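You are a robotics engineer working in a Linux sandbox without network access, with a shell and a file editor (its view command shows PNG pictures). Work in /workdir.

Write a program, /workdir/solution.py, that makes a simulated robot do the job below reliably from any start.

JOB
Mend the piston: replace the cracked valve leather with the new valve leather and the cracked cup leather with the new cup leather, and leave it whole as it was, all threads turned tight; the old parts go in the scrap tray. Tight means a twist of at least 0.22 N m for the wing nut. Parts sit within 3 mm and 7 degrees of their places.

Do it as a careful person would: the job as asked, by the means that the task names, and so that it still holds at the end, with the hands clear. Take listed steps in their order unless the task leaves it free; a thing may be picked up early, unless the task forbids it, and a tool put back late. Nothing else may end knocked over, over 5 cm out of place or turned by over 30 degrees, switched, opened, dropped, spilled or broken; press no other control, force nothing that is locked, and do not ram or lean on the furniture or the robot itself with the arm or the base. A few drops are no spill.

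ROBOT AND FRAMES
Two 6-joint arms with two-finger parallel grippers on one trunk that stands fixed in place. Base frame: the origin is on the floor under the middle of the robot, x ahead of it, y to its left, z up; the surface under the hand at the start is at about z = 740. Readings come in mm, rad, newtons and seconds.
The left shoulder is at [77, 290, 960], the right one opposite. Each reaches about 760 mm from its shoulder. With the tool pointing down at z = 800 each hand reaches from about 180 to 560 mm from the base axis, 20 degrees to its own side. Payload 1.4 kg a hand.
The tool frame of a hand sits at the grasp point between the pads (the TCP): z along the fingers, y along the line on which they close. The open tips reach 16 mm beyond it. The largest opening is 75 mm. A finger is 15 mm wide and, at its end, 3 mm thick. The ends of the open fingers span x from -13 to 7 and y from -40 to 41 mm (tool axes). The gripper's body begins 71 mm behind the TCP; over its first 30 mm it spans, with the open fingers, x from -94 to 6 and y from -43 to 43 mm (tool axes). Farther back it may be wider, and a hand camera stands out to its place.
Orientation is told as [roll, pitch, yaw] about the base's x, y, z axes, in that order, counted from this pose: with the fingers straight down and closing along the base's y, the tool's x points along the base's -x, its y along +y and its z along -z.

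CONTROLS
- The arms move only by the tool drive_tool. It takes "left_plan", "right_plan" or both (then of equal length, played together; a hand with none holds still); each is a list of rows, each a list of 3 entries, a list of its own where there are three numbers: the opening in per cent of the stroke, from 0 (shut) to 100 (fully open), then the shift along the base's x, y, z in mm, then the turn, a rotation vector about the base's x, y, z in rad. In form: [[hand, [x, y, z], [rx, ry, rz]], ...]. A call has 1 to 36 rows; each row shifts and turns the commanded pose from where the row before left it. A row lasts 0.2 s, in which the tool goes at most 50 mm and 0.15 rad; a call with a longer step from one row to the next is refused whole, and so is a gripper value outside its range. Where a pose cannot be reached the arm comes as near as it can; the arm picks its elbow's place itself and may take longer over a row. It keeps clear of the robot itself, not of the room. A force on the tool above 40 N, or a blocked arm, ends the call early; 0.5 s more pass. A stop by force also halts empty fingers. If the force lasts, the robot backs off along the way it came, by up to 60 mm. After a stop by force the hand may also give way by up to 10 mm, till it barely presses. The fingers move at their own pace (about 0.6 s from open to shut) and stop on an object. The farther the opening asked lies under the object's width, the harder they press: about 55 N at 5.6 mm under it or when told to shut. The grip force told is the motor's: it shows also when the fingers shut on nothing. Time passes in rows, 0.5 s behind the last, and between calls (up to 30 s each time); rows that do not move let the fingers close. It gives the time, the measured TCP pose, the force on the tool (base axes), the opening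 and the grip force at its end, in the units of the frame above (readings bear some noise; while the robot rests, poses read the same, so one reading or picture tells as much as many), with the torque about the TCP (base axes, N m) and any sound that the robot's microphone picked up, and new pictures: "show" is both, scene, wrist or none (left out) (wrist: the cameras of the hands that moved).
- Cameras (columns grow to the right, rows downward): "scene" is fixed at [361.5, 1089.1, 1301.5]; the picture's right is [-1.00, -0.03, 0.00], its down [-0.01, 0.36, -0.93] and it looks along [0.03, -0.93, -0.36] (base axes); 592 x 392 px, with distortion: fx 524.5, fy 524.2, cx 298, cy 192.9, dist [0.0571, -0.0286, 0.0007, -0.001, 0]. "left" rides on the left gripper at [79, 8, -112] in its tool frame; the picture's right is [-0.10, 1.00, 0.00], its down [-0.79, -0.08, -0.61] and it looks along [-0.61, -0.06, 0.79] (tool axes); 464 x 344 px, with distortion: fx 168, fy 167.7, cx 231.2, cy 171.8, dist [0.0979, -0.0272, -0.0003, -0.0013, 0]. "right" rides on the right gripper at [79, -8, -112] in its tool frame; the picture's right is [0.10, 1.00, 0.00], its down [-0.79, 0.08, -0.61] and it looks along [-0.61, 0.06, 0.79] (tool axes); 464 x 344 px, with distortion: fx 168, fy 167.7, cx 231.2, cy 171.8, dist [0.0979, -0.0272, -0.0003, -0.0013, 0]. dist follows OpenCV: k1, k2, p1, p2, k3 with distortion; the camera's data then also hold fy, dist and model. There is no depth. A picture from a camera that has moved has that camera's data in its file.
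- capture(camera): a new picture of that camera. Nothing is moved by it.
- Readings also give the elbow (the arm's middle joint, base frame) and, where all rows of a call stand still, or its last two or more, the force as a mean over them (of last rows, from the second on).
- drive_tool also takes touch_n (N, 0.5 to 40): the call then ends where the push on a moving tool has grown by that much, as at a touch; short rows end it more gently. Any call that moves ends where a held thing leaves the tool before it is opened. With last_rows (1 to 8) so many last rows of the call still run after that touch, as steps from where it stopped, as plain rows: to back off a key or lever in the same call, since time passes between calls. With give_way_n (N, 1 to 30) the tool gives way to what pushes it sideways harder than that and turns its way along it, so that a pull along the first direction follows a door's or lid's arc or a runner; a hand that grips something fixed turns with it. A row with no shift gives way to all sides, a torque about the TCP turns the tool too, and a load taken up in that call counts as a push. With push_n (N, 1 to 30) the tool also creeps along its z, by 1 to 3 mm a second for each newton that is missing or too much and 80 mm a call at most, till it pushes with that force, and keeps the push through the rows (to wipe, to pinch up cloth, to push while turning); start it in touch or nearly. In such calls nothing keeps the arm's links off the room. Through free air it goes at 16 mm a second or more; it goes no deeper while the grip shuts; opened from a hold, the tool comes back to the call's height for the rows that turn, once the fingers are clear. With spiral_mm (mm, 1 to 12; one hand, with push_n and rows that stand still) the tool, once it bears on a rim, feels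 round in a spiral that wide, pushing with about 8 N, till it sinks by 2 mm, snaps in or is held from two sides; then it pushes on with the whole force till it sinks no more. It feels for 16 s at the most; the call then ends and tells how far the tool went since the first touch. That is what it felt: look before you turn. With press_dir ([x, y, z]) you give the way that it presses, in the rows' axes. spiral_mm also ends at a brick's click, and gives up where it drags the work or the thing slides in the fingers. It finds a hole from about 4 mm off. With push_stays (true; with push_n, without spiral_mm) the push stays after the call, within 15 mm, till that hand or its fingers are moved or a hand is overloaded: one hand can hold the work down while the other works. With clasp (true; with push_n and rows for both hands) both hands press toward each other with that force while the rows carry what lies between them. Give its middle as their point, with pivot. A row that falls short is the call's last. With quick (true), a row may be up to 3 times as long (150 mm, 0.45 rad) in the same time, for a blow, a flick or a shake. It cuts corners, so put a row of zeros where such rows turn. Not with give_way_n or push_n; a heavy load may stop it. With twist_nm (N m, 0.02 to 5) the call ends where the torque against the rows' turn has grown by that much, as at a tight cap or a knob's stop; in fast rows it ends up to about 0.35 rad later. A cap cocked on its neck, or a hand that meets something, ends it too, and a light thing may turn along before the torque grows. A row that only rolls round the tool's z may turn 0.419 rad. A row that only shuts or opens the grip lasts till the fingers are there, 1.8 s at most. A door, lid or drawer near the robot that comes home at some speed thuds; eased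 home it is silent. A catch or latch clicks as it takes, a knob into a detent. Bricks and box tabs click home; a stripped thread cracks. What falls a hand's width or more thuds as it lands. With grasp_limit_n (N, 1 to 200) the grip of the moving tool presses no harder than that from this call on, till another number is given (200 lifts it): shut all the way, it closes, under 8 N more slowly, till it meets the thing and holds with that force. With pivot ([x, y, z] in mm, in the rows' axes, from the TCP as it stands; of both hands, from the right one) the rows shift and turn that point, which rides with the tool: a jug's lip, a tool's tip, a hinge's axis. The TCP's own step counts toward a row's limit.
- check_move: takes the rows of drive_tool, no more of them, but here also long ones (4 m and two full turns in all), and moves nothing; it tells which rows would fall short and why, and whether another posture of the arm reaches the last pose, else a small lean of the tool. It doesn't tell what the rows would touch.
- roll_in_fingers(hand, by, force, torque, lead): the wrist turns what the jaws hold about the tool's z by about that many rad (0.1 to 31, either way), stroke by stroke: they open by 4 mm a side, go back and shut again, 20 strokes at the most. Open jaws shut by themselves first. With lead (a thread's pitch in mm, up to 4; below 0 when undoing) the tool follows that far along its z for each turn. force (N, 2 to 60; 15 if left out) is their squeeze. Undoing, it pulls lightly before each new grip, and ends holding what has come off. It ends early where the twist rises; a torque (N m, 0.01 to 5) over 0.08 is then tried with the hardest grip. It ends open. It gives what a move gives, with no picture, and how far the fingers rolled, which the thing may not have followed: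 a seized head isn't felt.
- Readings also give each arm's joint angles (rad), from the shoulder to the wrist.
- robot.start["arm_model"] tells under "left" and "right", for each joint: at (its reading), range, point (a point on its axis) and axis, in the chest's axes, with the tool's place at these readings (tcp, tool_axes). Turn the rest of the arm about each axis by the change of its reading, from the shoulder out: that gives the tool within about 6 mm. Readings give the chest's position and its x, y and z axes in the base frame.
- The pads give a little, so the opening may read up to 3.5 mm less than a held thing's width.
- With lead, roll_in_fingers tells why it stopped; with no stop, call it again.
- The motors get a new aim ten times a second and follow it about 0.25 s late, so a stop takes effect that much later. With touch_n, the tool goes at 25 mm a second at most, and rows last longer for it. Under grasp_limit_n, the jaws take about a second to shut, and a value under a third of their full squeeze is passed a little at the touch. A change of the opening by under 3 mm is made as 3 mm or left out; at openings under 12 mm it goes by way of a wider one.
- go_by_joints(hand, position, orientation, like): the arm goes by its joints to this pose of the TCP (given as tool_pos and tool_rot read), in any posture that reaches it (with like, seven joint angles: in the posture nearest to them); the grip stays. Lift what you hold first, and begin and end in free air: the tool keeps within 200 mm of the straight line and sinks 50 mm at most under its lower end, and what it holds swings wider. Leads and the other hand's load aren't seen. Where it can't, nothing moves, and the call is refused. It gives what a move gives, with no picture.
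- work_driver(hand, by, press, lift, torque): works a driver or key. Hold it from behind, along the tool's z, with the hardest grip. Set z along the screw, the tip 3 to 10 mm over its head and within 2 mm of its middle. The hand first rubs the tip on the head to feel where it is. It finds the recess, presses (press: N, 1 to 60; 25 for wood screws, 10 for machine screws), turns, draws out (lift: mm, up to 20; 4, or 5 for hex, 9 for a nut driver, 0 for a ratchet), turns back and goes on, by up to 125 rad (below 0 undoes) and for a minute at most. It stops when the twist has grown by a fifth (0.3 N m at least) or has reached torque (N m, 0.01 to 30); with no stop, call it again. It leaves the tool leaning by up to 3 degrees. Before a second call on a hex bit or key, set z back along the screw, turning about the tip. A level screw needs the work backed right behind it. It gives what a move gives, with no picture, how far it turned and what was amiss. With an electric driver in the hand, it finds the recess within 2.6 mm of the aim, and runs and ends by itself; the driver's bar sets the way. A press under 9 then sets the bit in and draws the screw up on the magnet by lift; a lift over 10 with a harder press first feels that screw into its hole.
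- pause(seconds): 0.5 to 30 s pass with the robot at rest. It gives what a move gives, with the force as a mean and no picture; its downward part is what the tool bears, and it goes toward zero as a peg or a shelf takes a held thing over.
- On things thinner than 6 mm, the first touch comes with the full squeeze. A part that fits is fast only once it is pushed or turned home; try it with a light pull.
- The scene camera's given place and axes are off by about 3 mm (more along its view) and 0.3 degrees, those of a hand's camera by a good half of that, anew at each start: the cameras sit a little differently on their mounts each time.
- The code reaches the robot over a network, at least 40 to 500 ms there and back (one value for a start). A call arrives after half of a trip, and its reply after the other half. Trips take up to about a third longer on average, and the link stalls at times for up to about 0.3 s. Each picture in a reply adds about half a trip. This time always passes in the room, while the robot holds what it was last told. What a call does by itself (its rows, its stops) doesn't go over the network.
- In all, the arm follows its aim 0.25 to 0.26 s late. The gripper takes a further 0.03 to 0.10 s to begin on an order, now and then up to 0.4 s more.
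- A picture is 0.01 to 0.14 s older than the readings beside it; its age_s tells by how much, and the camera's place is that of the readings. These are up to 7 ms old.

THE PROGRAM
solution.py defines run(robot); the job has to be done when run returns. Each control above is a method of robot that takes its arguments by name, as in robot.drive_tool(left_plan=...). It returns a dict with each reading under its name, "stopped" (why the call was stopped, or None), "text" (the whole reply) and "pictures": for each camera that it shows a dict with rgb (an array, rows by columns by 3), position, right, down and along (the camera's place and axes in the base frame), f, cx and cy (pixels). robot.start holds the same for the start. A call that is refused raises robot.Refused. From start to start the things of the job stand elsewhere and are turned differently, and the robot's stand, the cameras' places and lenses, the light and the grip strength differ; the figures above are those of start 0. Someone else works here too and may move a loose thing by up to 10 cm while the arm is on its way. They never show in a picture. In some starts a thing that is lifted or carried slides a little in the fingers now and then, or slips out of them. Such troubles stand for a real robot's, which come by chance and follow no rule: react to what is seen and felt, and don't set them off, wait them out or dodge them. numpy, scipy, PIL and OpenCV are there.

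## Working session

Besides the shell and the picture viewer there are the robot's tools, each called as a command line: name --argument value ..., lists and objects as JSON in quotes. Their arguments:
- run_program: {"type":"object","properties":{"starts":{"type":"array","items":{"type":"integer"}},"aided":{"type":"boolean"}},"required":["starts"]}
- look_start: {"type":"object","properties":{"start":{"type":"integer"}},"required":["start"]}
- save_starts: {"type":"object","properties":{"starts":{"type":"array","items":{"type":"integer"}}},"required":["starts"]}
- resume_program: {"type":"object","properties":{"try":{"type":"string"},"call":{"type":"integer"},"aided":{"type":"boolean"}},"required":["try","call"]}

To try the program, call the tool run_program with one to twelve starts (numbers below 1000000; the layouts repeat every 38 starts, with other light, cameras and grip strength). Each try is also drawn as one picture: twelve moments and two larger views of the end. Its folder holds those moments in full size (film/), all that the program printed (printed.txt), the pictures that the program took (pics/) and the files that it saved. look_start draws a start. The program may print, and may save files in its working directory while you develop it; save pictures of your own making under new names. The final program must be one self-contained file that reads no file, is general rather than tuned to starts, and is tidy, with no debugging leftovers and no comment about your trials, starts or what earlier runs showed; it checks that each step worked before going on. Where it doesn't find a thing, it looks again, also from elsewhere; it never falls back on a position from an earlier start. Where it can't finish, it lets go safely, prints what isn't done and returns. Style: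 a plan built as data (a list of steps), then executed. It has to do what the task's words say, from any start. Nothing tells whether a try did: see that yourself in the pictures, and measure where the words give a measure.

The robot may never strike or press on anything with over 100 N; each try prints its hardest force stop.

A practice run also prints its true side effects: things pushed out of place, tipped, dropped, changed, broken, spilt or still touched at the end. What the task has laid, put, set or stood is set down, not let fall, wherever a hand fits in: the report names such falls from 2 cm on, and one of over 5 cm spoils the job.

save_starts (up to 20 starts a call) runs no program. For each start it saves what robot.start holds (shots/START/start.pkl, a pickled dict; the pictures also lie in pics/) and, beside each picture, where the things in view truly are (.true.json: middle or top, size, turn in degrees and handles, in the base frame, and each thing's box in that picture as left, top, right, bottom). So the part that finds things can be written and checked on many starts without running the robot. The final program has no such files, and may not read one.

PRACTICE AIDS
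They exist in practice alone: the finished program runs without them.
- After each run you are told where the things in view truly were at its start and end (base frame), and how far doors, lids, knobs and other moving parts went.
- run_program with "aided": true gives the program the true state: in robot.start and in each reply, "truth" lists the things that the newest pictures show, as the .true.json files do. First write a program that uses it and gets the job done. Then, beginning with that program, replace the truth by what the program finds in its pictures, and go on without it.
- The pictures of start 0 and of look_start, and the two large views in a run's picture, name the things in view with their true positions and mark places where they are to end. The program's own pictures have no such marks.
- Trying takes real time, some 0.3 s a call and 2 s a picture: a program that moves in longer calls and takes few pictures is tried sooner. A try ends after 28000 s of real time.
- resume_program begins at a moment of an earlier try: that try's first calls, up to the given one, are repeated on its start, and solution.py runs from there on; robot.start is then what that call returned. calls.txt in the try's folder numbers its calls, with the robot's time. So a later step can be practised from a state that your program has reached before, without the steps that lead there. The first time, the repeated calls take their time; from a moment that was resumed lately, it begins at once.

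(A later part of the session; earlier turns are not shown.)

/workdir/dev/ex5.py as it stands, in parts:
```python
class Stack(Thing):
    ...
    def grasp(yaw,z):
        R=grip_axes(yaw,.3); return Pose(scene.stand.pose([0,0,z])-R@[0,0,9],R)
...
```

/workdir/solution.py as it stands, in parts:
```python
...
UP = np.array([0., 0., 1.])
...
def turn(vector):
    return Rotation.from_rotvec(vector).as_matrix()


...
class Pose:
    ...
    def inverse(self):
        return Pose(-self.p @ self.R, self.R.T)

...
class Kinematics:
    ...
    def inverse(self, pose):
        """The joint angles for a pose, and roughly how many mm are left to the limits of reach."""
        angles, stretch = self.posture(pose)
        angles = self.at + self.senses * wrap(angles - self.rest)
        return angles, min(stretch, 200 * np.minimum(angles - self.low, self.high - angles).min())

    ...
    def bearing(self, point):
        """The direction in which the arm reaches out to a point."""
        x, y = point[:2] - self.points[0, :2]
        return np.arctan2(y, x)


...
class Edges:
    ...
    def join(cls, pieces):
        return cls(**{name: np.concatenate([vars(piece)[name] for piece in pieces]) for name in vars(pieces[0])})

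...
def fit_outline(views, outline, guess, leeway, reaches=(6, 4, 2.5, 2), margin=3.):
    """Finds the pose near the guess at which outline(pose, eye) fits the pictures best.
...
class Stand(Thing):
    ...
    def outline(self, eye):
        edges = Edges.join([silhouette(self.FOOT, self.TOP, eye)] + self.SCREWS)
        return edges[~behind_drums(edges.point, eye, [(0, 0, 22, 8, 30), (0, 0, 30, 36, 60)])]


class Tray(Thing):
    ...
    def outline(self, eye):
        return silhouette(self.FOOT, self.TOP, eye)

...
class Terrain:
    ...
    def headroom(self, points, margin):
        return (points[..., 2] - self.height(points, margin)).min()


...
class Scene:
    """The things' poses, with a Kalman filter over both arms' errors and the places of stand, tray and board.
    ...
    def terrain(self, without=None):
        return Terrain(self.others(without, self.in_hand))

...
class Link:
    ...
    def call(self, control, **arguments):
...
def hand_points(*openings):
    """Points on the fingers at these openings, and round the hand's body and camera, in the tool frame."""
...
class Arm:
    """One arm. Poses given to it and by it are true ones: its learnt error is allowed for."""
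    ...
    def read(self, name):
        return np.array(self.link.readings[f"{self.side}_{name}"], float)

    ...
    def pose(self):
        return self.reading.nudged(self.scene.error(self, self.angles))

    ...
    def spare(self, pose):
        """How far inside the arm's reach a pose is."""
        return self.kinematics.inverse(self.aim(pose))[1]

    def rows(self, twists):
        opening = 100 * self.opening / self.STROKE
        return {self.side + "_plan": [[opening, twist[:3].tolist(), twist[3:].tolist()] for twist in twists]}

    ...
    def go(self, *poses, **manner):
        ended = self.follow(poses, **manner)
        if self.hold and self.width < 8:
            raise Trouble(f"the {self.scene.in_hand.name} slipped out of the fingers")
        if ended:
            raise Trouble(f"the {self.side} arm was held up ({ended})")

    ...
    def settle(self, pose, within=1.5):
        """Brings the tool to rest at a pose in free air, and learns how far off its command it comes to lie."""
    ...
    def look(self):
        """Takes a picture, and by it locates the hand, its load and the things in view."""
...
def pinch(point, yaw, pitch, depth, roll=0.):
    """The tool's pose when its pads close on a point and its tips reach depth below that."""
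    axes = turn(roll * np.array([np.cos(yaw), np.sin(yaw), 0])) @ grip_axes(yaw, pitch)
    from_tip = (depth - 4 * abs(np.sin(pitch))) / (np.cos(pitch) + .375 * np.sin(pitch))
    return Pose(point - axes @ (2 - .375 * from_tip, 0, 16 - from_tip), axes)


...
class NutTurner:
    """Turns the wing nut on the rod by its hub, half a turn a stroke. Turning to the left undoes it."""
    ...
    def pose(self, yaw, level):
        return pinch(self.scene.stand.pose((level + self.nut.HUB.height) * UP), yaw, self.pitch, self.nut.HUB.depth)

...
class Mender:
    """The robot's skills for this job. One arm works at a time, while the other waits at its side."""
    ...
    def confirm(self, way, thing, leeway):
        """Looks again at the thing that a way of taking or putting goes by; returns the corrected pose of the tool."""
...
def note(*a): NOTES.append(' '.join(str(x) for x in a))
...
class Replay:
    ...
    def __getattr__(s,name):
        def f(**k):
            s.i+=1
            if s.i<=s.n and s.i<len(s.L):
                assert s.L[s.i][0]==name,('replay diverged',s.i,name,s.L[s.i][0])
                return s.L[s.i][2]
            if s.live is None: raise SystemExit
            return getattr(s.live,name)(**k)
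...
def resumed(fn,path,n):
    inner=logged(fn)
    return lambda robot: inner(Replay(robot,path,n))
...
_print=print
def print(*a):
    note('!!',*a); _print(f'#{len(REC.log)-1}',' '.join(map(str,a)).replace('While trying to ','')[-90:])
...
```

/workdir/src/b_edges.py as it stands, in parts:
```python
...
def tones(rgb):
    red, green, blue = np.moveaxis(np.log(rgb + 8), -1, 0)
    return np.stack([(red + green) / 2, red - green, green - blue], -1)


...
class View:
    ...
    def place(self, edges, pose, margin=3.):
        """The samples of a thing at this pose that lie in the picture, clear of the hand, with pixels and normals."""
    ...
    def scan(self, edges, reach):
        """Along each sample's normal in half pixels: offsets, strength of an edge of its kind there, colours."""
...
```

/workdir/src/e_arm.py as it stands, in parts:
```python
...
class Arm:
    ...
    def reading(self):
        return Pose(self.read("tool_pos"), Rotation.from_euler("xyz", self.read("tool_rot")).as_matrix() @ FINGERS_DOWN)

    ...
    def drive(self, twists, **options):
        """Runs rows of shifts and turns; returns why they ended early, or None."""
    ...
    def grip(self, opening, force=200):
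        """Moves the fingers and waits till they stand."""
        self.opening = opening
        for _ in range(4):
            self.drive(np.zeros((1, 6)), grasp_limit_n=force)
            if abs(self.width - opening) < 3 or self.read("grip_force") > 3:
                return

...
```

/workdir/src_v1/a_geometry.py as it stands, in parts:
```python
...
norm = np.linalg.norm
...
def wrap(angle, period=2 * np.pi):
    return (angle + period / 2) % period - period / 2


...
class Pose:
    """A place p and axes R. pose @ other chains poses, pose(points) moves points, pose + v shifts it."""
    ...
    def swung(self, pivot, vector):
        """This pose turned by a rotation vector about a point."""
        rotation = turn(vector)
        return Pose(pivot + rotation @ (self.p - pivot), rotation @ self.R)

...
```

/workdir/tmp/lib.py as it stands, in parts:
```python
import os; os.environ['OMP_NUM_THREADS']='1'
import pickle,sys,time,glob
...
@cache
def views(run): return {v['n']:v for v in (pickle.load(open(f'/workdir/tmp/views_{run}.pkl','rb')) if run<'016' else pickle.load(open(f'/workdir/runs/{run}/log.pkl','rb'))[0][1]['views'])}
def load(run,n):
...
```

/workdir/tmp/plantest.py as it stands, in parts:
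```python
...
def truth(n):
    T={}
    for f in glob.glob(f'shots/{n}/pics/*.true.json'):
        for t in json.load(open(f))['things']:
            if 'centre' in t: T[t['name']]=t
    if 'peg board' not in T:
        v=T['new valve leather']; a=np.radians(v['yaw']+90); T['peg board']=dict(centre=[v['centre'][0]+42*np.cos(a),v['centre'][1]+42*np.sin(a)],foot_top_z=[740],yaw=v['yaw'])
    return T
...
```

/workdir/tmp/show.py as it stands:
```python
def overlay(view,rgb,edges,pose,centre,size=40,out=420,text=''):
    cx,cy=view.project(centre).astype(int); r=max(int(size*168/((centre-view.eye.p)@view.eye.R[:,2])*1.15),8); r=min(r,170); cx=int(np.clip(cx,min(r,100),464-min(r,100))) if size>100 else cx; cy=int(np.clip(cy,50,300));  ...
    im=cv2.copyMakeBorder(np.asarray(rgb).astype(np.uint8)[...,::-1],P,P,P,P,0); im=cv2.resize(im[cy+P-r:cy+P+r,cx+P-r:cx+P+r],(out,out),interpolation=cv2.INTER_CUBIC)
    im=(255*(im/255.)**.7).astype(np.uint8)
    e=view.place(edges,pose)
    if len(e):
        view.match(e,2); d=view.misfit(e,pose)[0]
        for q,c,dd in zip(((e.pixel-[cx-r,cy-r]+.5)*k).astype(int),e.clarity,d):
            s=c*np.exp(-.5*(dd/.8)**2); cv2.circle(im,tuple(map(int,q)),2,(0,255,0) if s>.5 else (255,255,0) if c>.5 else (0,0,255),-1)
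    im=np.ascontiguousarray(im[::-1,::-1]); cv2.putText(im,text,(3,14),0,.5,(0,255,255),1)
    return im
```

```bash
cd /workdir && cat > tmp/replay.py <<'E'
import os; os.environ['OMP_NUM_THREADS']='1'
import sys
def replay(run,n,path=None):
    g={}; exec(open(path or f'/workdir/runs/{run}/solution.py').read(),g); g['_print']=lambda *a:None
    try: g['resumed'](g['main'],f'/workdir/runs/{run}/log.pkl',n)(None)
    except SystemExit: pass
    return g
E
ls runs/017_start35 | head; cp solution.py tmp/sol017.py
cat > tmp/a.py <<'E'
exec(open('/workdir/tmp/replay.py').read())
g=replay('017_start35',311,'tmp/sol017.py'); globals().update(g)
nut=M.nut; terrain=M.scene.terrain(nut); point, points = nut.pose(nut.HUB.height * UP), hand_points(nut.HUB.width, NutTurner.OPENING)
for arm in M.arms:
    print(arm.side,M.scene.state[M.scene.ARM[arm.side]])
    for pitch in (.2,.3,.4,.5):
        mid=arm.kinematics.bearing(point)
        P=[pinch(point, mid + swing, pitch, nut.HUB.depth) for swing in np.linspace(-1.65,1.65,7)]
        print(pitch,np.array([min(arm.spare(p),arm.spare(p+25*UP)) for p in P]).round(),np.array([terrain.headroom(p(points),2) for p in P]).round())
E
time python3 tmp/a.py
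```

```text
calls.txt
film
film.png
log.pkl
notes.txt
pics
printed.txt
solution.py
real	0m35.177s
user	0m34.914s
sys	0m0.240s
```

```bash
cd /workdir && sed -i "s/^    return g/    return {k:v for k,v in g.items() if k!='print'}/" tmp/replay.py && python3 tmp/a.py
```

```text
left [ 0.01  0.   -0.   -0.02 -0.    0.    0.01 -0.   -0.01  1.66  0.09 -0.47 -1.85  0.83  1.57 -0.52 -0.03 -0.27 -0.   -0.   -0.  ]
0.2 [ 7.  9.  9.  9.  7.  5. -0.] [18. 18. 18. 18. 18. 18. 18.]
0.3 [  1.  20.  31.  34.  29.  16. -17.] [17. 17. 17. 17. 17. 17. 17.]
0.4 [-19.  30.  52.  60.  50.  27. -31.] [17. 17. 17. 17. 17. 17. 17.]
0.5 [-34.  41.  74.  86.  72.  37. -36.] [17. 17. 17. 17. 17. 17. 17.]
right [-0.01  0.01 -0.    0.02  0.01  0.    0.   -0.    0.04  1.03  0.79 -0.04  1.84 -0.81  2.71 -0.01  0.   -0.01 -0.   -0.   -0.  ]
0.2 [-19. -17. -15. -14. -14. -16. -18.] [18. 18. 18. 18. 18. 18. 18.]
0.3 [-22.  -6.   7.  11.   7.  -5. -21.] [17. 17. 17. 17. 17. 17. 17.]
0.4 [-25.   5.  28.  37.  29.   6. -24.] [17. 17. 17. 17. 17. 17. 17.]
0.5 [-29.  15.  50.  63.  51.  17. -28.] [17. 17. 17. 17. 17. 17. 17.]
```

```bash
cd /workdir && cat tmp/plantest.py | head -40; python3 - <<'E'
import json,glob,collections
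C=collections.defaultdict(list)
for s in range(38):
    T={}
    for f in glob.glob(f'shots/{s}/pics/*.true.json')+glob.glob(f'shots/{s}/*.true.json'):
        j=json.load(open(f)); j=j if isinstance(j,list) else j.get('things',j)
        for t in j:
            if 'centre' in t: T[t['name']]=t
    k=next((T[n]['centre'][:2] for n in ('wing nut','cracked cup leather') if n in T),None)
    C[k and tuple(k)].append(s)
print(dict(C))
E
```

```text
import pickle,sys,time,glob,json
for f in sorted(glob.glob('src/[a-z]_*.py')): exec(open(f).read())
np.set_printoptions(precision=2,suppress=True,linewidth=200)
class R: pass
def truth(n):
    T={}
    for f in glob.glob(f'shots/{n}/pics/*.true.json'):
        for t in json.load(open(f))['things']:
            if 'centre' in t: T[t['name']]=t
    if 'peg board' not in T:
        v=T['new valve leather']; a=np.radians(v['yaw']+90); T['peg board']=dict(centre=[v['centre'][0]+42*np.cos(a),v['centre'][1]+42*np.sin(a)],foot_top_z=[740],yaw=v['yaw'])
    return T
for n in (map(int,sys.argv[1:]) if sys.argv[1:] else range(38)):
    r=R(); r.start=pickle.load(open(f'shots/{n}/start.pkl','rb')); m=Mender(r); sc=m.scene; T=truth(n)
    P=lambda name,dy=90: Pose([*T[name]['centre'][:2],T[name]['foot_top_z'][0]],turn(np.radians(T[name]['yaw']+dy)*UP))
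    sc.put(sc.stand,P('wing nut')); sc.put(sc.tray,P('scrap tray')); sc.put(sc.board,P('peg board'))
    for p in list(sc.on_rod): sc.mount(p,p.level,np.pi/2*(p is m.nut))
    m.nut.home_yaw=np.pi/2
    for p in (m.new_cup,m.new_valve): p.pose=P(p.name); p.sure=True
    t=T['new cup leather']
    if t['tilt']>3:
        l=sc.board.pose.inverse()(t['centre']); d=np.array([np.sign(l[0]),0,0]) if abs(l[0])-82>abs(l[1])-125 else np.array([0,np.sign(l[1]),0])
        Rr=turn(np.cross(UP,sc.board.pose.R@d)*np.radians(t['tilt'])); m.new_cup.pose=Pose(np.array(t['centre'])-Rr[:,2]*7.2,Rr)
    t0=time.time(); out=[]
    try: a,p,mid=plan_strokes(m.arms,m.nut,sc.terrain(m.nut)); out.append(f'{a.side[0]}{p}')
    except Trouble: out.append('NOSTROKE')
    for part,places in [(m.nut,table_spots),(m.old_cup,tray_spots),(m.seat,table_spots),(m.old_valve,tray_spots),(m.new_valve,rod_spots),(m.seat,rod_spots),(m.new_cup,rod_spots),(m.nut,rod_spots)]:
        s=''
        for k in range(3):
            ter=sc.terrain(part)
            for goal,th in ((places,0),(table_spots,0),(table_spots,1)):
                tk=plan_taking(m.arms,part,goal(sc,part),ter,th)
                if tk: break
            else: s+='FAIL'; break
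            hold=tk.pose.inverse()@part.pose; sc.on_rod.pop(part,None)
            pt=plan_putting(tk.arm,part,tk.grip.width,hold,goal(sc,part),ter); part.pose=pt.spot.landmark.pose@part.resting(pt.spot.point,pt.axes)
            s+=f"{tk.arm.side[0]}{tk.pitch*100:.0f}:{tk.cost:.1f}"+(f'T{part.pose.tilt:.1f}' if part.pose.tilt>.01 else '')
            part.pose=pt.spot.landmark.pose@Pose(pt.spot.point,turn(part.pose.yaw*UP))
            if goal is places:
                if goal is rod_spots: sc.mount(part,part.level)
{(435.0, -20.0): [0, 3, 5, 13, 14, 18, 22, 23, 25, 28, 32, 33], (485.0, -70.0): [1, 4, 10, 11, 34], (435.0, -70.0): [2, 7, 9, 16, 20, 21, 29, 36, 37], (485.0, -20.0): [6], (485.0, 30.0): [8, 15, 24, 35], (435.0, 80.0): [12, 17, 26], (435.0, -120.0): [19, 30], (485.0, 80.0): [27], (485.0, -120.0): [31]}
```

```bash
cd /workdir && cat > dev/ex8.py <<'E'
N0=int(__import__('os').environ.get('N0',NN))
_ch=Arm.check_hold
def check_hold(self,view):
    if len(REC.log)-1<=N0: return _ch(self,view)
    part, view.eye = self.scene.in_hand, self.grasp @ self.mount
    if getattr(self,'done',0): view.agreements[part]=0; return
    self.done=1
    fit = fit_outline([view], self.scene.outline(part), self.grasp @ self.hold, Scene.SNUG)
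    view.agreements[part] = fit.agreement; self.hold = self.grasp.inverse() @ fit.pose
Arm.check_hold=check_hold
_th=Mender.thread
def thread(self,putting):
    if len(REC.log)-1<=N0: return _th(self,putting)
    arm, part = putting.arm, putting.part
    entry = 71 - part.bore - part.loose_level
    B=turn(arm.kinematics.bearing(putting.pose.p) * UP)
    def T():
        t=REC.truth[part.name]; e=(np.r_[t['centre'][:2]-ORIGIN[0],0])@B; return f"{e[0]:.0f},{e[1]:.0f},z{t['foot_top_z'][0]-740+part.bore-71:.0f}"+(f"T{t['tilt']}" if t['tilt']>2 else '')
    for name,d0,d1,R,turns in STRATS:
        out=[]
        for off in OFFS:
            arm.go(putting.pose + (entry + 8) * UP, pace=3, shake=True, rest=4)
            mouth = self.confirm(putting, self.scene.stand, 25) + entry * UP + B@np.r_[off,0]
            arm.settle(mouth + 7 * UP, 1); a=T()
            s=np.sqrt(np.linspace(0,1,44)); depth=d0+(d1-d0)*s**2
            path=np.c_[R*s*np.cos(2*np.pi*turns*s)-.25*depth,R*s*np.sin(2*np.pi*turns*s),-depth]@B.T
            arm.go(*[mouth+p for p in path],mouth+-9*UP,pace=2,shake=True,rest=6)
            arm.look()
            out.append(f"{a}>{T()} est{arm.pose.p[2]-mouth.p[2]:.0f}")
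        _print(name,' | '.join(out))
    raise SystemError
Mender.thread=thread
E
(cat tmp/sol017.py; echo "NN=273; OFFS=[(0,0),(2.5,0),(-2.5,0),(0,2.5),(0,-2.5),(2,2),(-2,-2)]; STRATS=[('A',3,5,4.5,3),('B',5,9,4.5,3)]"; cat dev/ex8.py; echo "run=resumed(main,'/workdir/runs/017_start19/log.pkl',273)") > solution.py
```

```text
(no output)
```

resume_program --try "017_start19" --call 273 --aided true

```text
start 19: the program ran to its end; ended at 966 s after 98 calls; force stops 0; side effects: piston cup is still touched; picture: runs/018_start19/film.png
truly, at the start (base frame, mm): new valve leather middle [510.0, 103.0, 772.0], turned -104.0 degrees; valve seat middle [435.0, -120.0, 783.0], turned -90.0 degrees; new cup leather middle [567.0, -57.0, 754.0], turned 21.0 degrees; wing nut middle [435.0, -120.0, 808.0], turned -90.0 degrees; cracked valve leather middle [435.0, -120.0, 772.0], turned -90.0 degrees; cracked cup leather middle [435.0, -120.0, 789.0], turned -90.0 degrees; scrap tray top [455.0, -305.0, 744.0], turned -90.0 degrees; scrap tray middle [455.0, -305.0, 754.0], turned -90.0 degrees; peg board middle [551.0, 93.0, 759.0], turned -104.0 degrees
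truly, at the end (base frame, mm): new valve leather middle [435.0, -120.0, 772.0], turned -98.0 degrees; valve seat middle [435.0, -121.0, 783.0], turned -35.0 degrees; new cup leather middle [438.0, -123.0, 807.0], turned 41.0 degrees; wing nut middle [354.0, -40.0, 752.0], turned -131.0 degrees; cracked valve leather middle [472.0, -336.0, 746.0], turned -151.0 degrees; cracked cup leather middle [442.0, -275.0, 751.0], turned -120.0 degrees; scrap tray top [455.0, -305.0, 744.0], turned -90.0 degrees; scrap tray middle [455.0, -305.0, 754.0], turned -90.0 degrees; peg board middle [551.0, 93.0, 759.0], turned -104.0 degrees; pump piston leaflet middle [824.0, -93.0, 873.0], turned -80.0 degrees
#256 put the new cup leather on the rod: the right hand does not go down to its place.
A 0,-2,z6>3,-4,z-0 est1 | 3,-1,z6>6,-1,z-0 est1 | -3,-1,z4>-0,-1,z-10 est-9 | 0,1,z6>0,0,z-10 est-9 | 1,-4,z6>5,-4,z-0 est0 | 1,0,z4>5,-0,z-0 est0 | -2,-4,z6>1,-6,z-0 est0
B 1,-0,z4>4,-2,z-0 est0 | 3,-1,z6>6,-2,z-0 est0 | -3,-2,z4>1,-3,z-0 est-0 | 1,0,z6>4,1,z-0 est-0 | -0,-3,z6>3,-5,z-0 est-0 | 2,1,z6>5,-1,z-0 est-0 | -2,-4,z6>1,-4,z-0 est-0
#371 ~~~^^^^^^^^^
  File "solution.py", line 1714, in thread
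    raise SystemError
SystemError
```

```bash
cd /workdir && python3 - <<'E'
s=open('dev/ex8.py').read()
i=s.index("            s=np.sqrt"); j=s.index("            arm.look()")
s=s[:i]+"            a+=strategy(arm,mouth,B,T,*args)\n"+s[j:]
s=s.replace("for name,d0,d1,R,turns in STRATS:","for name,strategy,*args in STRATS:").replace("raise SystemError","raise SystemExit")
s=s.replace("N0=int(__import__('os').environ.get('N0',NN))",'''
def builtin(arm,mouth,B,T,push,width):
    arm.go(mouth+1*UP,pace=2,shake=True,rest=3); t0=arm.link.readings['t']
    r=arm.link.call('drive_tool',**arm.rows(np.zeros((2,6))),push_n=push,spiral_mm=width,press_dir=[0,0,-1])
    arm.command,arm.gain=arm.reading,3.
    note(r['text']); return f" {r['t']-t0:.0f}s"
def spiral(arm,mouth,B,T,d0,d1,R,turns,n,shake,comp):
    s=np.sqrt(np.linspace(0,1,n)); depth=d0+(d1-d0)*s**2
    path=np.c_[R*s*np.cos(2*np.pi*turns*s)-comp*depth,R*s*np.sin(2*np.pi*turns*s),-depth]@B.T
    arm.go(*[mouth+p for p in path],mouth+B@(-comp*9,0,-9),pace=2,shake=shake,rest=6); return ''
''')
s+='''
_main=main
def main(r):
    try: _main(r)
    except SystemExit: pass
'''
open('dev/ex8.py','w').write(s)
E
cat > dev/ex8.sh <<'E'
cd /workdir; (cat tmp/sol017.py; echo "N0=$2"; cat dev/ex8.py; echo "$3"; echo "run=resumed(main,'/workdir/runs/$1/log.pkl',$2)") > solution.py
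E
bash dev/ex8.sh 017_start19 273 "OFFS=[(0,0),(2.5,0),(-2.5,0),(0,2.5),(0,-2.5),(2,2),(-2,-2)]; STRATS=[('A',builtin,6,6)]"
```

```text
(no output)
```

resume_program --try "017_start19" --call 273 --aided true

```text
start 19: the program ran to its end; ended at 887 s after 64 calls; force stops 0; side effects: piston cup is still touched; picture: runs/019_start19/film.png
truly, at the start (base frame, mm): new valve leather middle [510.0, 103.0, 772.0], turned -104.0 degrees; valve seat middle [435.0, -120.0, 783.0], turned -90.0 degrees; new cup leather middle [567.0, -57.0, 754.0], turned 21.0 degrees; wing nut middle [435.0, -120.0, 808.0], turned -90.0 degrees; cracked valve leather middle [435.0, -120.0, 772.0], turned -90.0 degrees; cracked cup leather middle [435.0, -120.0, 789.0], turned -90.0 degrees; scrap tray top [455.0, -305.0, 744.0], turned -90.0 degrees; scrap tray middle [455.0, -305.0, 754.0], turned -90.0 degrees; peg board middle [551.0, 93.0, 759.0], turned -104.0 degrees
truly, at the end (base frame, mm): new valve leather middle [435.0, -120.0, 772.0], turned -98.0 degrees; valve seat middle [435.0, -121.0, 783.0], turned -36.0 degrees; new cup leather middle [437.0, -123.0, 808.0], turned 30.0 degrees; wing nut middle [354.0, -40.0, 752.0], turned -131.0 degrees; cracked valve leather middle [472.0, -336.0, 746.0], turned -151.0 degrees; cracked cup leather middle [442.0, -275.0, 751.0], turned -120.0 degrees; scrap tray top [455.0, -305.0, 744.0], turned -90.0 degrees; scrap tray middle [455.0, -305.0, 754.0], turned -90.0 degrees; peg board middle [551.0, 93.0, 759.0], turned -104.0 degrees; pump piston leaflet middle [824.0, -93.0, 873.0], turned -80.0 degrees
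#256 put the new cup leather on the rod: the right hand does not go down to its place.
A -0,-1,z8 18s>3,-1,z-2T4 est-5 | -1,-2,z4T4 18s>4,-2,z-0 est-6 | -8,-6,z4T4 18s>-3,-5,z-4T4 est-7 | -2,-1,z8 4s>-0,-1,z-18 est-25 | -1,-4,z12 18s>2,-4,z-4T7 est-6 | -6,-1,z6 9s>-1,-0,z-18 est-25 | -3,-5,z12 18s>1,-4,z-4T8 est-6
```

```bash
cd /workdir && python3 - <<'E'
s=open('dev/ex8.py').read()
s=s.replace("def spiral(",'''def peck(arm,mouth,B,T,k,inward):
    arm.TREMOR=Arm.TREMOR*k
    arm.go(mouth+B@(-inward,0,1),mouth+B@(-inward,0,-8),pace=1,shake=True,rest=6); arm.TREMOR=Arm.TREMOR; return ''
def raster(arm,mouth,B,T,press,x0,x1,amp,period,n):
    k=np.arange(n); x=np.linspace(x0,x1,n); y=amp*np.sin(2*np.pi*k/period)*np.minimum(1,(n-1-k)/4); z=np.maximum(1-1.5*k,-press)
    arm.go(mouth+B@(x0,0,5),mouth+B@(x0,0,3),*[mouth+B@p for p in np.c_[x,y,z]],pace=30,shake=True,rest=6); return ''
def tilted(arm,mouth,B,T,tilt,inward,press):
    top=M.scene.stand.pose(71*UP); ax=mouth.R[:,1]
    m=mouth.swung(top,ax*tilt)
    arm.settle(m+B@(-inward,0,6),1)
    arm.go(m+B@(-inward,0,-press),*[mouth.swung(top,ax*tilt*k)+B@(-inward,0,-press) for k in np.linspace(1,0,10)],pace=1.2,shake=True,rest=6); return ''
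def spiral(''')
s=s.replace('out.append(f"{a}>{T()} est{arm.pose.p[2]-mouth.p[2]:.0f}")','''b=T(); ok=int(b.split('z')[1].split('T')[0])<-3 and 'T' not in b; out.append(a.split(',z')[0]+(' OK' if ok else '>'+b.replace(',z-0','')))''').replace("' | '.join(out)","'|'.join(out)")
open('dev/ex8.py','w').write(s)
E
bash dev/ex8.sh 017_start19 273 "OFFS=[(0,0),(2,0),(-2,0),(0,2),(0,-1.5),(1.5,3),(-1.5,3)]; STRATS=[('P',peck,1,1.5),('Q',peck,1.7,1.5),('R4',raster,6,-6,1,4,4,30),('R6',raster,6,-6,1,5,6,40),('T',tilted,.2,1.5,7)]"
```

```text
(no output)
```

resume_program --try "017_start19" --call 273 --aided true

```text
start 19: the program ran to its end; ended at 1278 s after 232 calls; force stops 0; side effects: piston cup is still touched; picture: runs/020_start19/film.png
truly, at the start (base frame, mm): new valve leather middle [510.0, 103.0, 772.0], turned -104.0 degrees; valve seat middle [435.0, -120.0, 783.0], turned -90.0 degrees; new cup leather middle [567.0, -57.0, 754.0], turned 21.0 degrees; wing nut middle [435.0, -120.0, 808.0], turned -90.0 degrees; cracked valve leather middle [435.0, -120.0, 772.0], turned -90.0 degrees; cracked cup leather middle [435.0, -120.0, 789.0], turned -90.0 degrees; scrap tray top [455.0, -305.0, 744.0], turned -90.0 degrees; scrap tray middle [455.0, -305.0, 754.0], turned -90.0 degrees; peg board middle [551.0, 93.0, 759.0], turned -104.0 degrees
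truly, at the end (base frame, mm): new valve leather middle [435.0, -120.0, 772.0], turned -99.0 degrees; valve seat middle [435.0, -121.0, 783.0], turned -36.0 degrees; new cup leather middle [434.0, -120.0, 800.0], turned 28.0 degrees; wing nut middle [354.0, -40.0, 752.0], turned -131.0 degrees; cracked valve leather middle [472.0, -336.0, 746.0], turned -151.0 degrees; cracked cup leather middle [442.0, -275.0, 751.0], turned -120.0 degrees; scrap tray top [455.0, -305.0, 744.0], turned -90.0 degrees; scrap tray middle [455.0, -305.0, 754.0], turned -90.0 degrees; peg board middle [551.0, 93.0, 759.0], turned -104.0 degrees; pump piston leaflet middle [824.0, -93.0, 873.0], turned -80.0 degrees
#256 put the new cup leather on the rod: the right hand does not go down to its place.
P -1,-2>0,-2|2,-2>1,-2|-1,-3>-3,-2|-1,-2 OK|-0,-3>1,-4|2,1>2,1|-2,1>-1,0
Q 1,-3>1,-3|2,-2>2,-3|-2,-2>-1,-3,z-2|0,1 OK|1,-4>1,-3,z-2|2,1 OK|-2,1>-2,1
R4 0,-2>0,-2|2,-1 OK|-1,-3>-1,-2,z-2|-1,0 OK|0,-2>2,-3,z-2|1,3>-1,2,z-2T4|-1,2>-4,2,z-2T4
R6 0,-1>0,-2,z-4T4|3,-0>0,-2,z-4T4|-3,-1>-2,-4,z-4T4|1,-0>0,0,z-12T4|-1,-4>0,-7,z-2T3|2,1>-0,1,z-2T3|-1,2>-3,0,z-2T3
T 1,-3>-1,-2,z-4T4|3,-1>-0,-1,z-12T4|-3,-1>-4,-1,z-4T4|-0,1>-1,0,z-12T4|-0,-3>0,-2,z-4T5|2,4>1,3,z-4T5|-3,1>-1,0,z-10T4
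```

```bash
cd /workdir && python3 - <<'E'
s=open('dev/ex8.py').read()
i=s.index("    for name,strategy,*args in STRATS:"); j=s.index("    raise SystemExit")
s=s[:i]+'''    def E(): return np.r_[REC.truth[part.name]['centre'][:2]-ORIGIN[0],0]
    for name,force,k,press in STRATS:
        arm.go(putting.pose + (entry + 8) * UP, pace=3, shake=True, rest=4)
        if force: arm.grip(0,force); arm.drive(np.zeros((5,6)))
        mouth = self.confirm(putting, self.scene.stand, 25) + entry * UP
        arm.settle(mouth+3*UP,1); bias=E(); mouth=mouth+-bias; rec=[]
        for off in OFFS:
            m=mouth+B@np.r_[off,0]
            arm.go(Pose([*arm.pose.p[:2],m.p[2]+4],m.R), pace=3, shake=True)
            arm.settle(m+3*UP,1); p0,e0=arm.reading.p.copy(),E()
            arm.TREMOR=Arm.TREMOR*k; arm.go(m+-press*UP,pace=1,shake=True,rest=6); arm.TREMOR=Arm.TREMOR
            rec.append((p0,e0,arm.reading.p-p0,REC.truth[part.name]['centre'][2]-740-part.height/2+part.bore-71,REC.truth[part.name]['tilt']))
        o=np.mean([r[1]-r[0] for r in rec],0)
        _print(name,'w',arm.width,'bias',(bias@B)[:2].round(),'yaw',round(wrap(mouth.yaw-arm.kinematics.bearing(mouth.p)),1),'tilt',rec[-1][4])
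        for ok in (1,0): _print('  OK' if ok else '  no',' '.join('%.1f,%.1f'%tuple(((r[0]+o)@B)[:2]) for r in rec if (r[3]<-2.5)==ok),'' if ok else np.mean([r[2]@B for r in rec if r[3]>=-2.5],0).round(1))
'''+s[j:]
open('dev/ex9.py','w').write(s)
E
sed 's/ex8/ex9/' dev/ex8.sh > dev/ex9.sh
bash dev/ex9.sh 017_start19 273 "OFFS=[(x,y) for x in (-3,-1.5,0,1.5) for y in (-2,-.7,.7,2)]; STRATS=[('14N',0,1,7),('5N',5,1,7),('40N',40,1,7)]"
```

```text
(no output)
```

resume_program --try "017_start19" --call 273 --aided true

```text
start 19: the program ran to its end; ended at 1224 s after 195 calls; force stops 0; side effects: piston cup is still touched; picture: runs/021_start19/film.png
truly, at the start (base frame, mm): new valve leather middle [510.0, 103.0, 772.0], turned -104.0 degrees; valve seat middle [435.0, -120.0, 783.0], turned -90.0 degrees; new cup leather middle [567.0, -57.0, 754.0], turned 21.0 degrees; wing nut middle [435.0, -120.0, 808.0], turned -90.0 degrees; cracked valve leather middle [435.0, -120.0, 772.0], turned -90.0 degrees; cracked cup leather middle [435.0, -120.0, 789.0], turned -90.0 degrees; scrap tray top [455.0, -305.0, 744.0], turned -90.0 degrees; scrap tray middle [455.0, -305.0, 754.0], turned -90.0 degrees; peg board middle [551.0, 93.0, 759.0], turned -104.0 degrees
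truly, at the end (base frame, mm): new valve leather middle [435.0, -120.0, 772.0], turned -98.0 degrees; valve seat middle [435.0, -121.0, 783.0], turned -35.0 degrees; new cup leather middle [436.0, -117.0, 807.0], turned 30.0 degrees; wing nut middle [354.0, -40.0, 752.0], turned -131.0 degrees; cracked valve leather middle [472.0, -336.0, 746.0], turned -151.0 degrees; cracked cup leather middle [442.0, -275.0, 751.0], turned -120.0 degrees; scrap tray top [455.0, -305.0, 744.0], turned -90.0 degrees; scrap tray middle [455.0, -305.0, 754.0], turned -90.0 degrees; peg board middle [551.0, 93.0, 759.0], turned -104.0 degrees; pump piston leaflet middle [824.0, -93.0, 873.0], turned -80.0 degrees
#256 put the new cup leather on the rod: the right hand does not go down to its place.
14N w 52.2 bias [-1. -2.] yaw 1.0 tilt 0
  OK -2.5,-0.3 -1.7,1.3 -0.4,-1.1 -0.8,1.6 
  no -1.9,-2.2 -2.6,2.3 -0.8,-1.6 -0.7,2.5 -0.0,-1.9 1.8,-0.3 0.6,0.5 1.0,2.7 2.6,-1.7 1.7,-0.7 2.0,1.7 2.9,2.2 [ 1.5 -0.2 -4.3]
5N w 52.5 bias [ 0. -2.] yaw 1.0 tilt 1
  OK -1.5,-0.0 
  no -3.4,-1.2 -3.4,-0.5 -3.2,0.9 -2.9,2.8 -2.2,-1.5 -1.3,1.3 -2.3,3.3 -0.4,-1.0 -0.2,-0.1 -0.1,1.5 -0.2,3.4 1.9,-0.5 1.3,-0.6 1.7,1.5 1.3,3.4 [ 1.4 -0.  -5. ]
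40N w 49.3 bias [-0. -1.] yaw 1.0 tilt 1
  OK -2.1,-1.4 -1.2,0.3 -0.9,1.4 -0.3,-0.1 
  no -2.9,-2.5 -2.6,-0.9 -3.7,0.4 -2.4,1.4 -0.7,-2.9 0.4,-2.3 0.6,-1.4 0.9,1.7 1.7,-2.6 1.8,-0.6 2.2,0.7 2.1,1.1 [ 1.2  0.1 -5.4]
```

```bash
cd /workdir && cat tmp/t2.py; for f in runs/017_*/notes.txt; do echo -n "${f:14:-10}: "; grep "nut on rod" $f | awk '$0 ~ /, 0, \[(79|80)/ {print $4}' | sort -n | head -3 | tr '\n' ' '; done; echo; for p in ncup nval seat; do echo -n "$p "; grep -h -B1 "verify $p" runs/017_*/notes.txt | grep "on rod" | awk '{print $4}' | sort -n | tr '\n' ' '; echo; done
```

```text
exec(open('/workdir/tmp/lib.py').read())
for run,ns,ks in [('4',(16,18,20),'ncup nval seat nut ocup oval'),('4',(3,5,7),'ncup nval'),('4',(10,12,14),'ncup nval'),('0',(3,5,7),'ncup nval'),('0',(10,12,14),'ncup nval'),('0',(16,18,20),'ncup nval seat nut ocup oval'),('0',(22,24,26),'ncup nval'),('0',(54,57),'ncup nval'),('0',(206,208,217),'seat'),('4',(255,257,259),'seat'),('4',(283,286),'seat'),('4',(233,235),'seat'),('0',(188,190,193),'seat nut'),('22',(3,5,7),'ncup nval'),('22',(10,12,14),'ncup nval')]:
  for k in ks.split():
    L=[load('014_start'+run,n) for n in ns]; sc,P,_=L[-1]; p=P[k]; on=p in sc.on_rod
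    if on:
        p=type(p)(p.name,p.contrast); p.true=P[k].true; p.truth=P[k].truth; sc.parts.append(p)
    p.pose=None; p.sure=False
    t0=time.time(); f=sc.seek(p,[l[2] for l in L])
    print(run,ns,k,'ABSENT' if on else '',p.sure,f'{f.agreement:.2f} ev {f.evidence:.0f}',[(round(a,2),c) for a,c in f.shown.values()],f.pose and f.pose(p.height/2*UP)-p.true,f.pose and f"T{np.degrees(f.pose.tilt):.0f}/{p.truth['tilt']}",f'{time.time()-t0:.1f}s')
1: 0.54 0.55 0.59 14: 0.56 0.56 0.59 15: 0.56 0.58 0.58 19: 0.63 0.63 0.64 25: 0.57 0.57 0.58 27: 0.41 0.43 0.49 31: 0.57 0.57 0.59 35: 0.62 0.62 0.62 4: 0.49 0.49 0.57 5: 0.57 0.58 0.59 8: 0.47 0.49 0.49 9: 0.53 0.56 0.59 
ncup 0.47 0.51 0.60 0.62 0.62 0.62 0.68 0.68 0.69 0.70 0.75 
nval 0.59 0.60 0.60 0.61 0.62 0.67 0.68 0.71 0.72 0.73 0.81 0.84 
seat 0.54 0.55 0.58 0.58 0.60 0.60 0.60 0.61 0.61 0.61 0.65 0.66 
```

```bash
cd /workdir && cat > tmp/steps.py <<'E'
# collects tone steps on true outlines and at wrong places
exec(open('/workdir/tmp/lib.py').read())
rng=np.random.default_rng(0); D={}
def steps(view,e):
    off,_,col=view.scan(e,1); t=tones(col); return np.concatenate([t[:,3:-9]-t[:,9:-3],t[:,3:-9]],-1)[:,1:4]
for d in sorted(glob.glob('runs/015_*')+glob.glob('runs/017_*')):
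    run=d[5:]; V=views(run)
    for n in sorted(V)[::2]:
        sc,P,view=load(run,n)
        for k,p in P.items():
            q,sure,_=view.v['parts'][p.name]; t=view.v['truth'].get(p.name)
            if not(q and sure and t) or t['tilt']>3: continue
            q=Pose(*q)
            if norm(q(p.height/2*UP)-p.true)>4 or norm(q.p-view.eye.p)>260 or (p in sc.on_rod and len(sc.on_rod)>p.layer+1): continue
            p.pose=q
            f=fit_outline([view],sc.outline(p),q,Scene.SNUG,(3,2))
            if f.count<30: continue
            e=view.place(sc.outline(p)(f.pose,view.eye.p),f.pose); e=e[np.all(e.contrast==p.contrast,1)]
            if not len(e): continue
            D.setdefault(k,[[],[]])[0].append(steps(view,e))
            g=f.pose+np.r_[rng.normal(size=2)*40,0]; e=view.place(p.outline(g.inverse()(view.eye.p)),g)
            if len(e): D[k][1].append(steps(view,e))
    views.cache_clear()
pickle.dump(D,open('tmp/steps.pkl','wb')); print({k:len(v[0]) for k,v in D.items()})
E
time python3 tmp/steps.py
```

```text
{'nut': 649, 'ocup': 195, 'seat': 242, 'oval': 107, 'nval': 105, 'ncup': 217}
real	0m38.885s
user	0m36.013s
sys	0m1.574s
```

```bash
cd /workdir && cat > tmp/a.py <<'E'
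import pickle,numpy as np,itertools
D=pickle.load(open('tmp/steps.pkl','rb'))
C=dict(nut=(0,.3,.5),seat=(0,.3,.5),ncup=(.15,-.4,.9),nval=(.15,-.4,.9),ocup=(-.1,-.3,-.6),oval=(-.1,-.3,-.6))
def cl(L,cs): return np.array([np.clip((np.max([s[...,:3]@c for c in cs],0).max(1)-.03)/.12,0,1).mean() for s in L])
def rep(k,cs):
    a,b=cl(D[k][0],cs),cl(D[k][1],cs); return np.percentile(a,5),a.mean(),b.mean()
for k in ('ncup','nval','nut','seat','ocup','oval'):
    print(k,'now %.2f %.2f false %.2f'%rep(k,[C[k]]))
    R=[(rep(k,[C[k],c]),c) for c in itertools.product((-.2,-.1,0,.1,.2),(-1,-.5,0,.5,1,1.5),(-.5,-.25,0,.25,.5))]
    for w in (1.5,3): 
        r,c=max(R,key=lambda x:x[0][0]+x[0][1]-w*x[0][2]); print('    +',c,'%.2f %.2f false %.2f'%r)
E
python3 tmp/a.py
```

```text
ncup now 0.30 0.69 false 0.08
    + (0.1, 1.5, -0.5) 0.67 0.87 false 0.13
    + (0.1, 1.5, -0.5) 0.67 0.87 false 0.13
nval now 0.39 0.63 false 0.09
    + (-0.1, 1, 0.25) 0.54 0.82 false 0.18
    + (0.1, 0.5, 0.5) 0.46 0.79 false 0.13
nut now 0.60 0.79 false 0.08
    + (0.2, -0.5, 0.5) 0.72 0.92 false 0.12
    + (0.2, 0, 0.25) 0.71 0.88 false 0.10
seat now 0.82 0.95 false 0.11
    + (0.2, -0.5, 0.5) 0.90 0.97 false 0.16
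    + (0, 0, 0) 0.82 0.95 false 0.11
ocup now 0.27 0.73 false 0.09
    + (-0.2, 0.5, -0.5) 0.60 0.87 false 0.20
    + (-0.2, 0, -0.25) 0.49 0.82 false 0.13
oval now 0.11 0.61 false 0.09
    + (-0.1, 1.5, -0.5) 0.85 0.95 false 0.31
    + (-0.1, 1, -0.5) 0.76 0.93 false 0.26
```

```bash
cd /workdir && cat >> tmp/a.py <<'E'
print()
for ks in (('ncup','nval'),('nut','seat'),('ocup','oval')):
    R=[(np.array([rep(k,[C[k],c]) for k in ks]),c) for c in itertools.product((-.2,-.15,-.1,-.05,0,.05,.1,.2,.25),(-.6,-.3,0,.3,.6,.9,1.2,1.5),(-.6,-.4,-.2,0,.2,.4))]
    r,c=max(R,key=lambda x:(x[0]@(1,1,-2.7)).sum()); print(ks,c,r.round(2).tolist())
E
sed -i "s/^for k in ('ncup','nval','nut','seat','ocup','oval'):/for k in ():/" tmp/a.py; python3 tmp/a.py
```

```text
('ncup', 'nval') (0.25, 1.2, 0.4) [[0.61, 0.9, 0.12], [0.47, 0.82, 0.15]]
('nut', 'seat') (0.2, 0, 0.4) [[0.71, 0.89, 0.1], [0.85, 0.97, 0.14]]
('ocup', 'oval') (-0.15, 0.3, -0.6) [[0.54, 0.84, 0.16], [0.63, 0.83, 0.18]]
```

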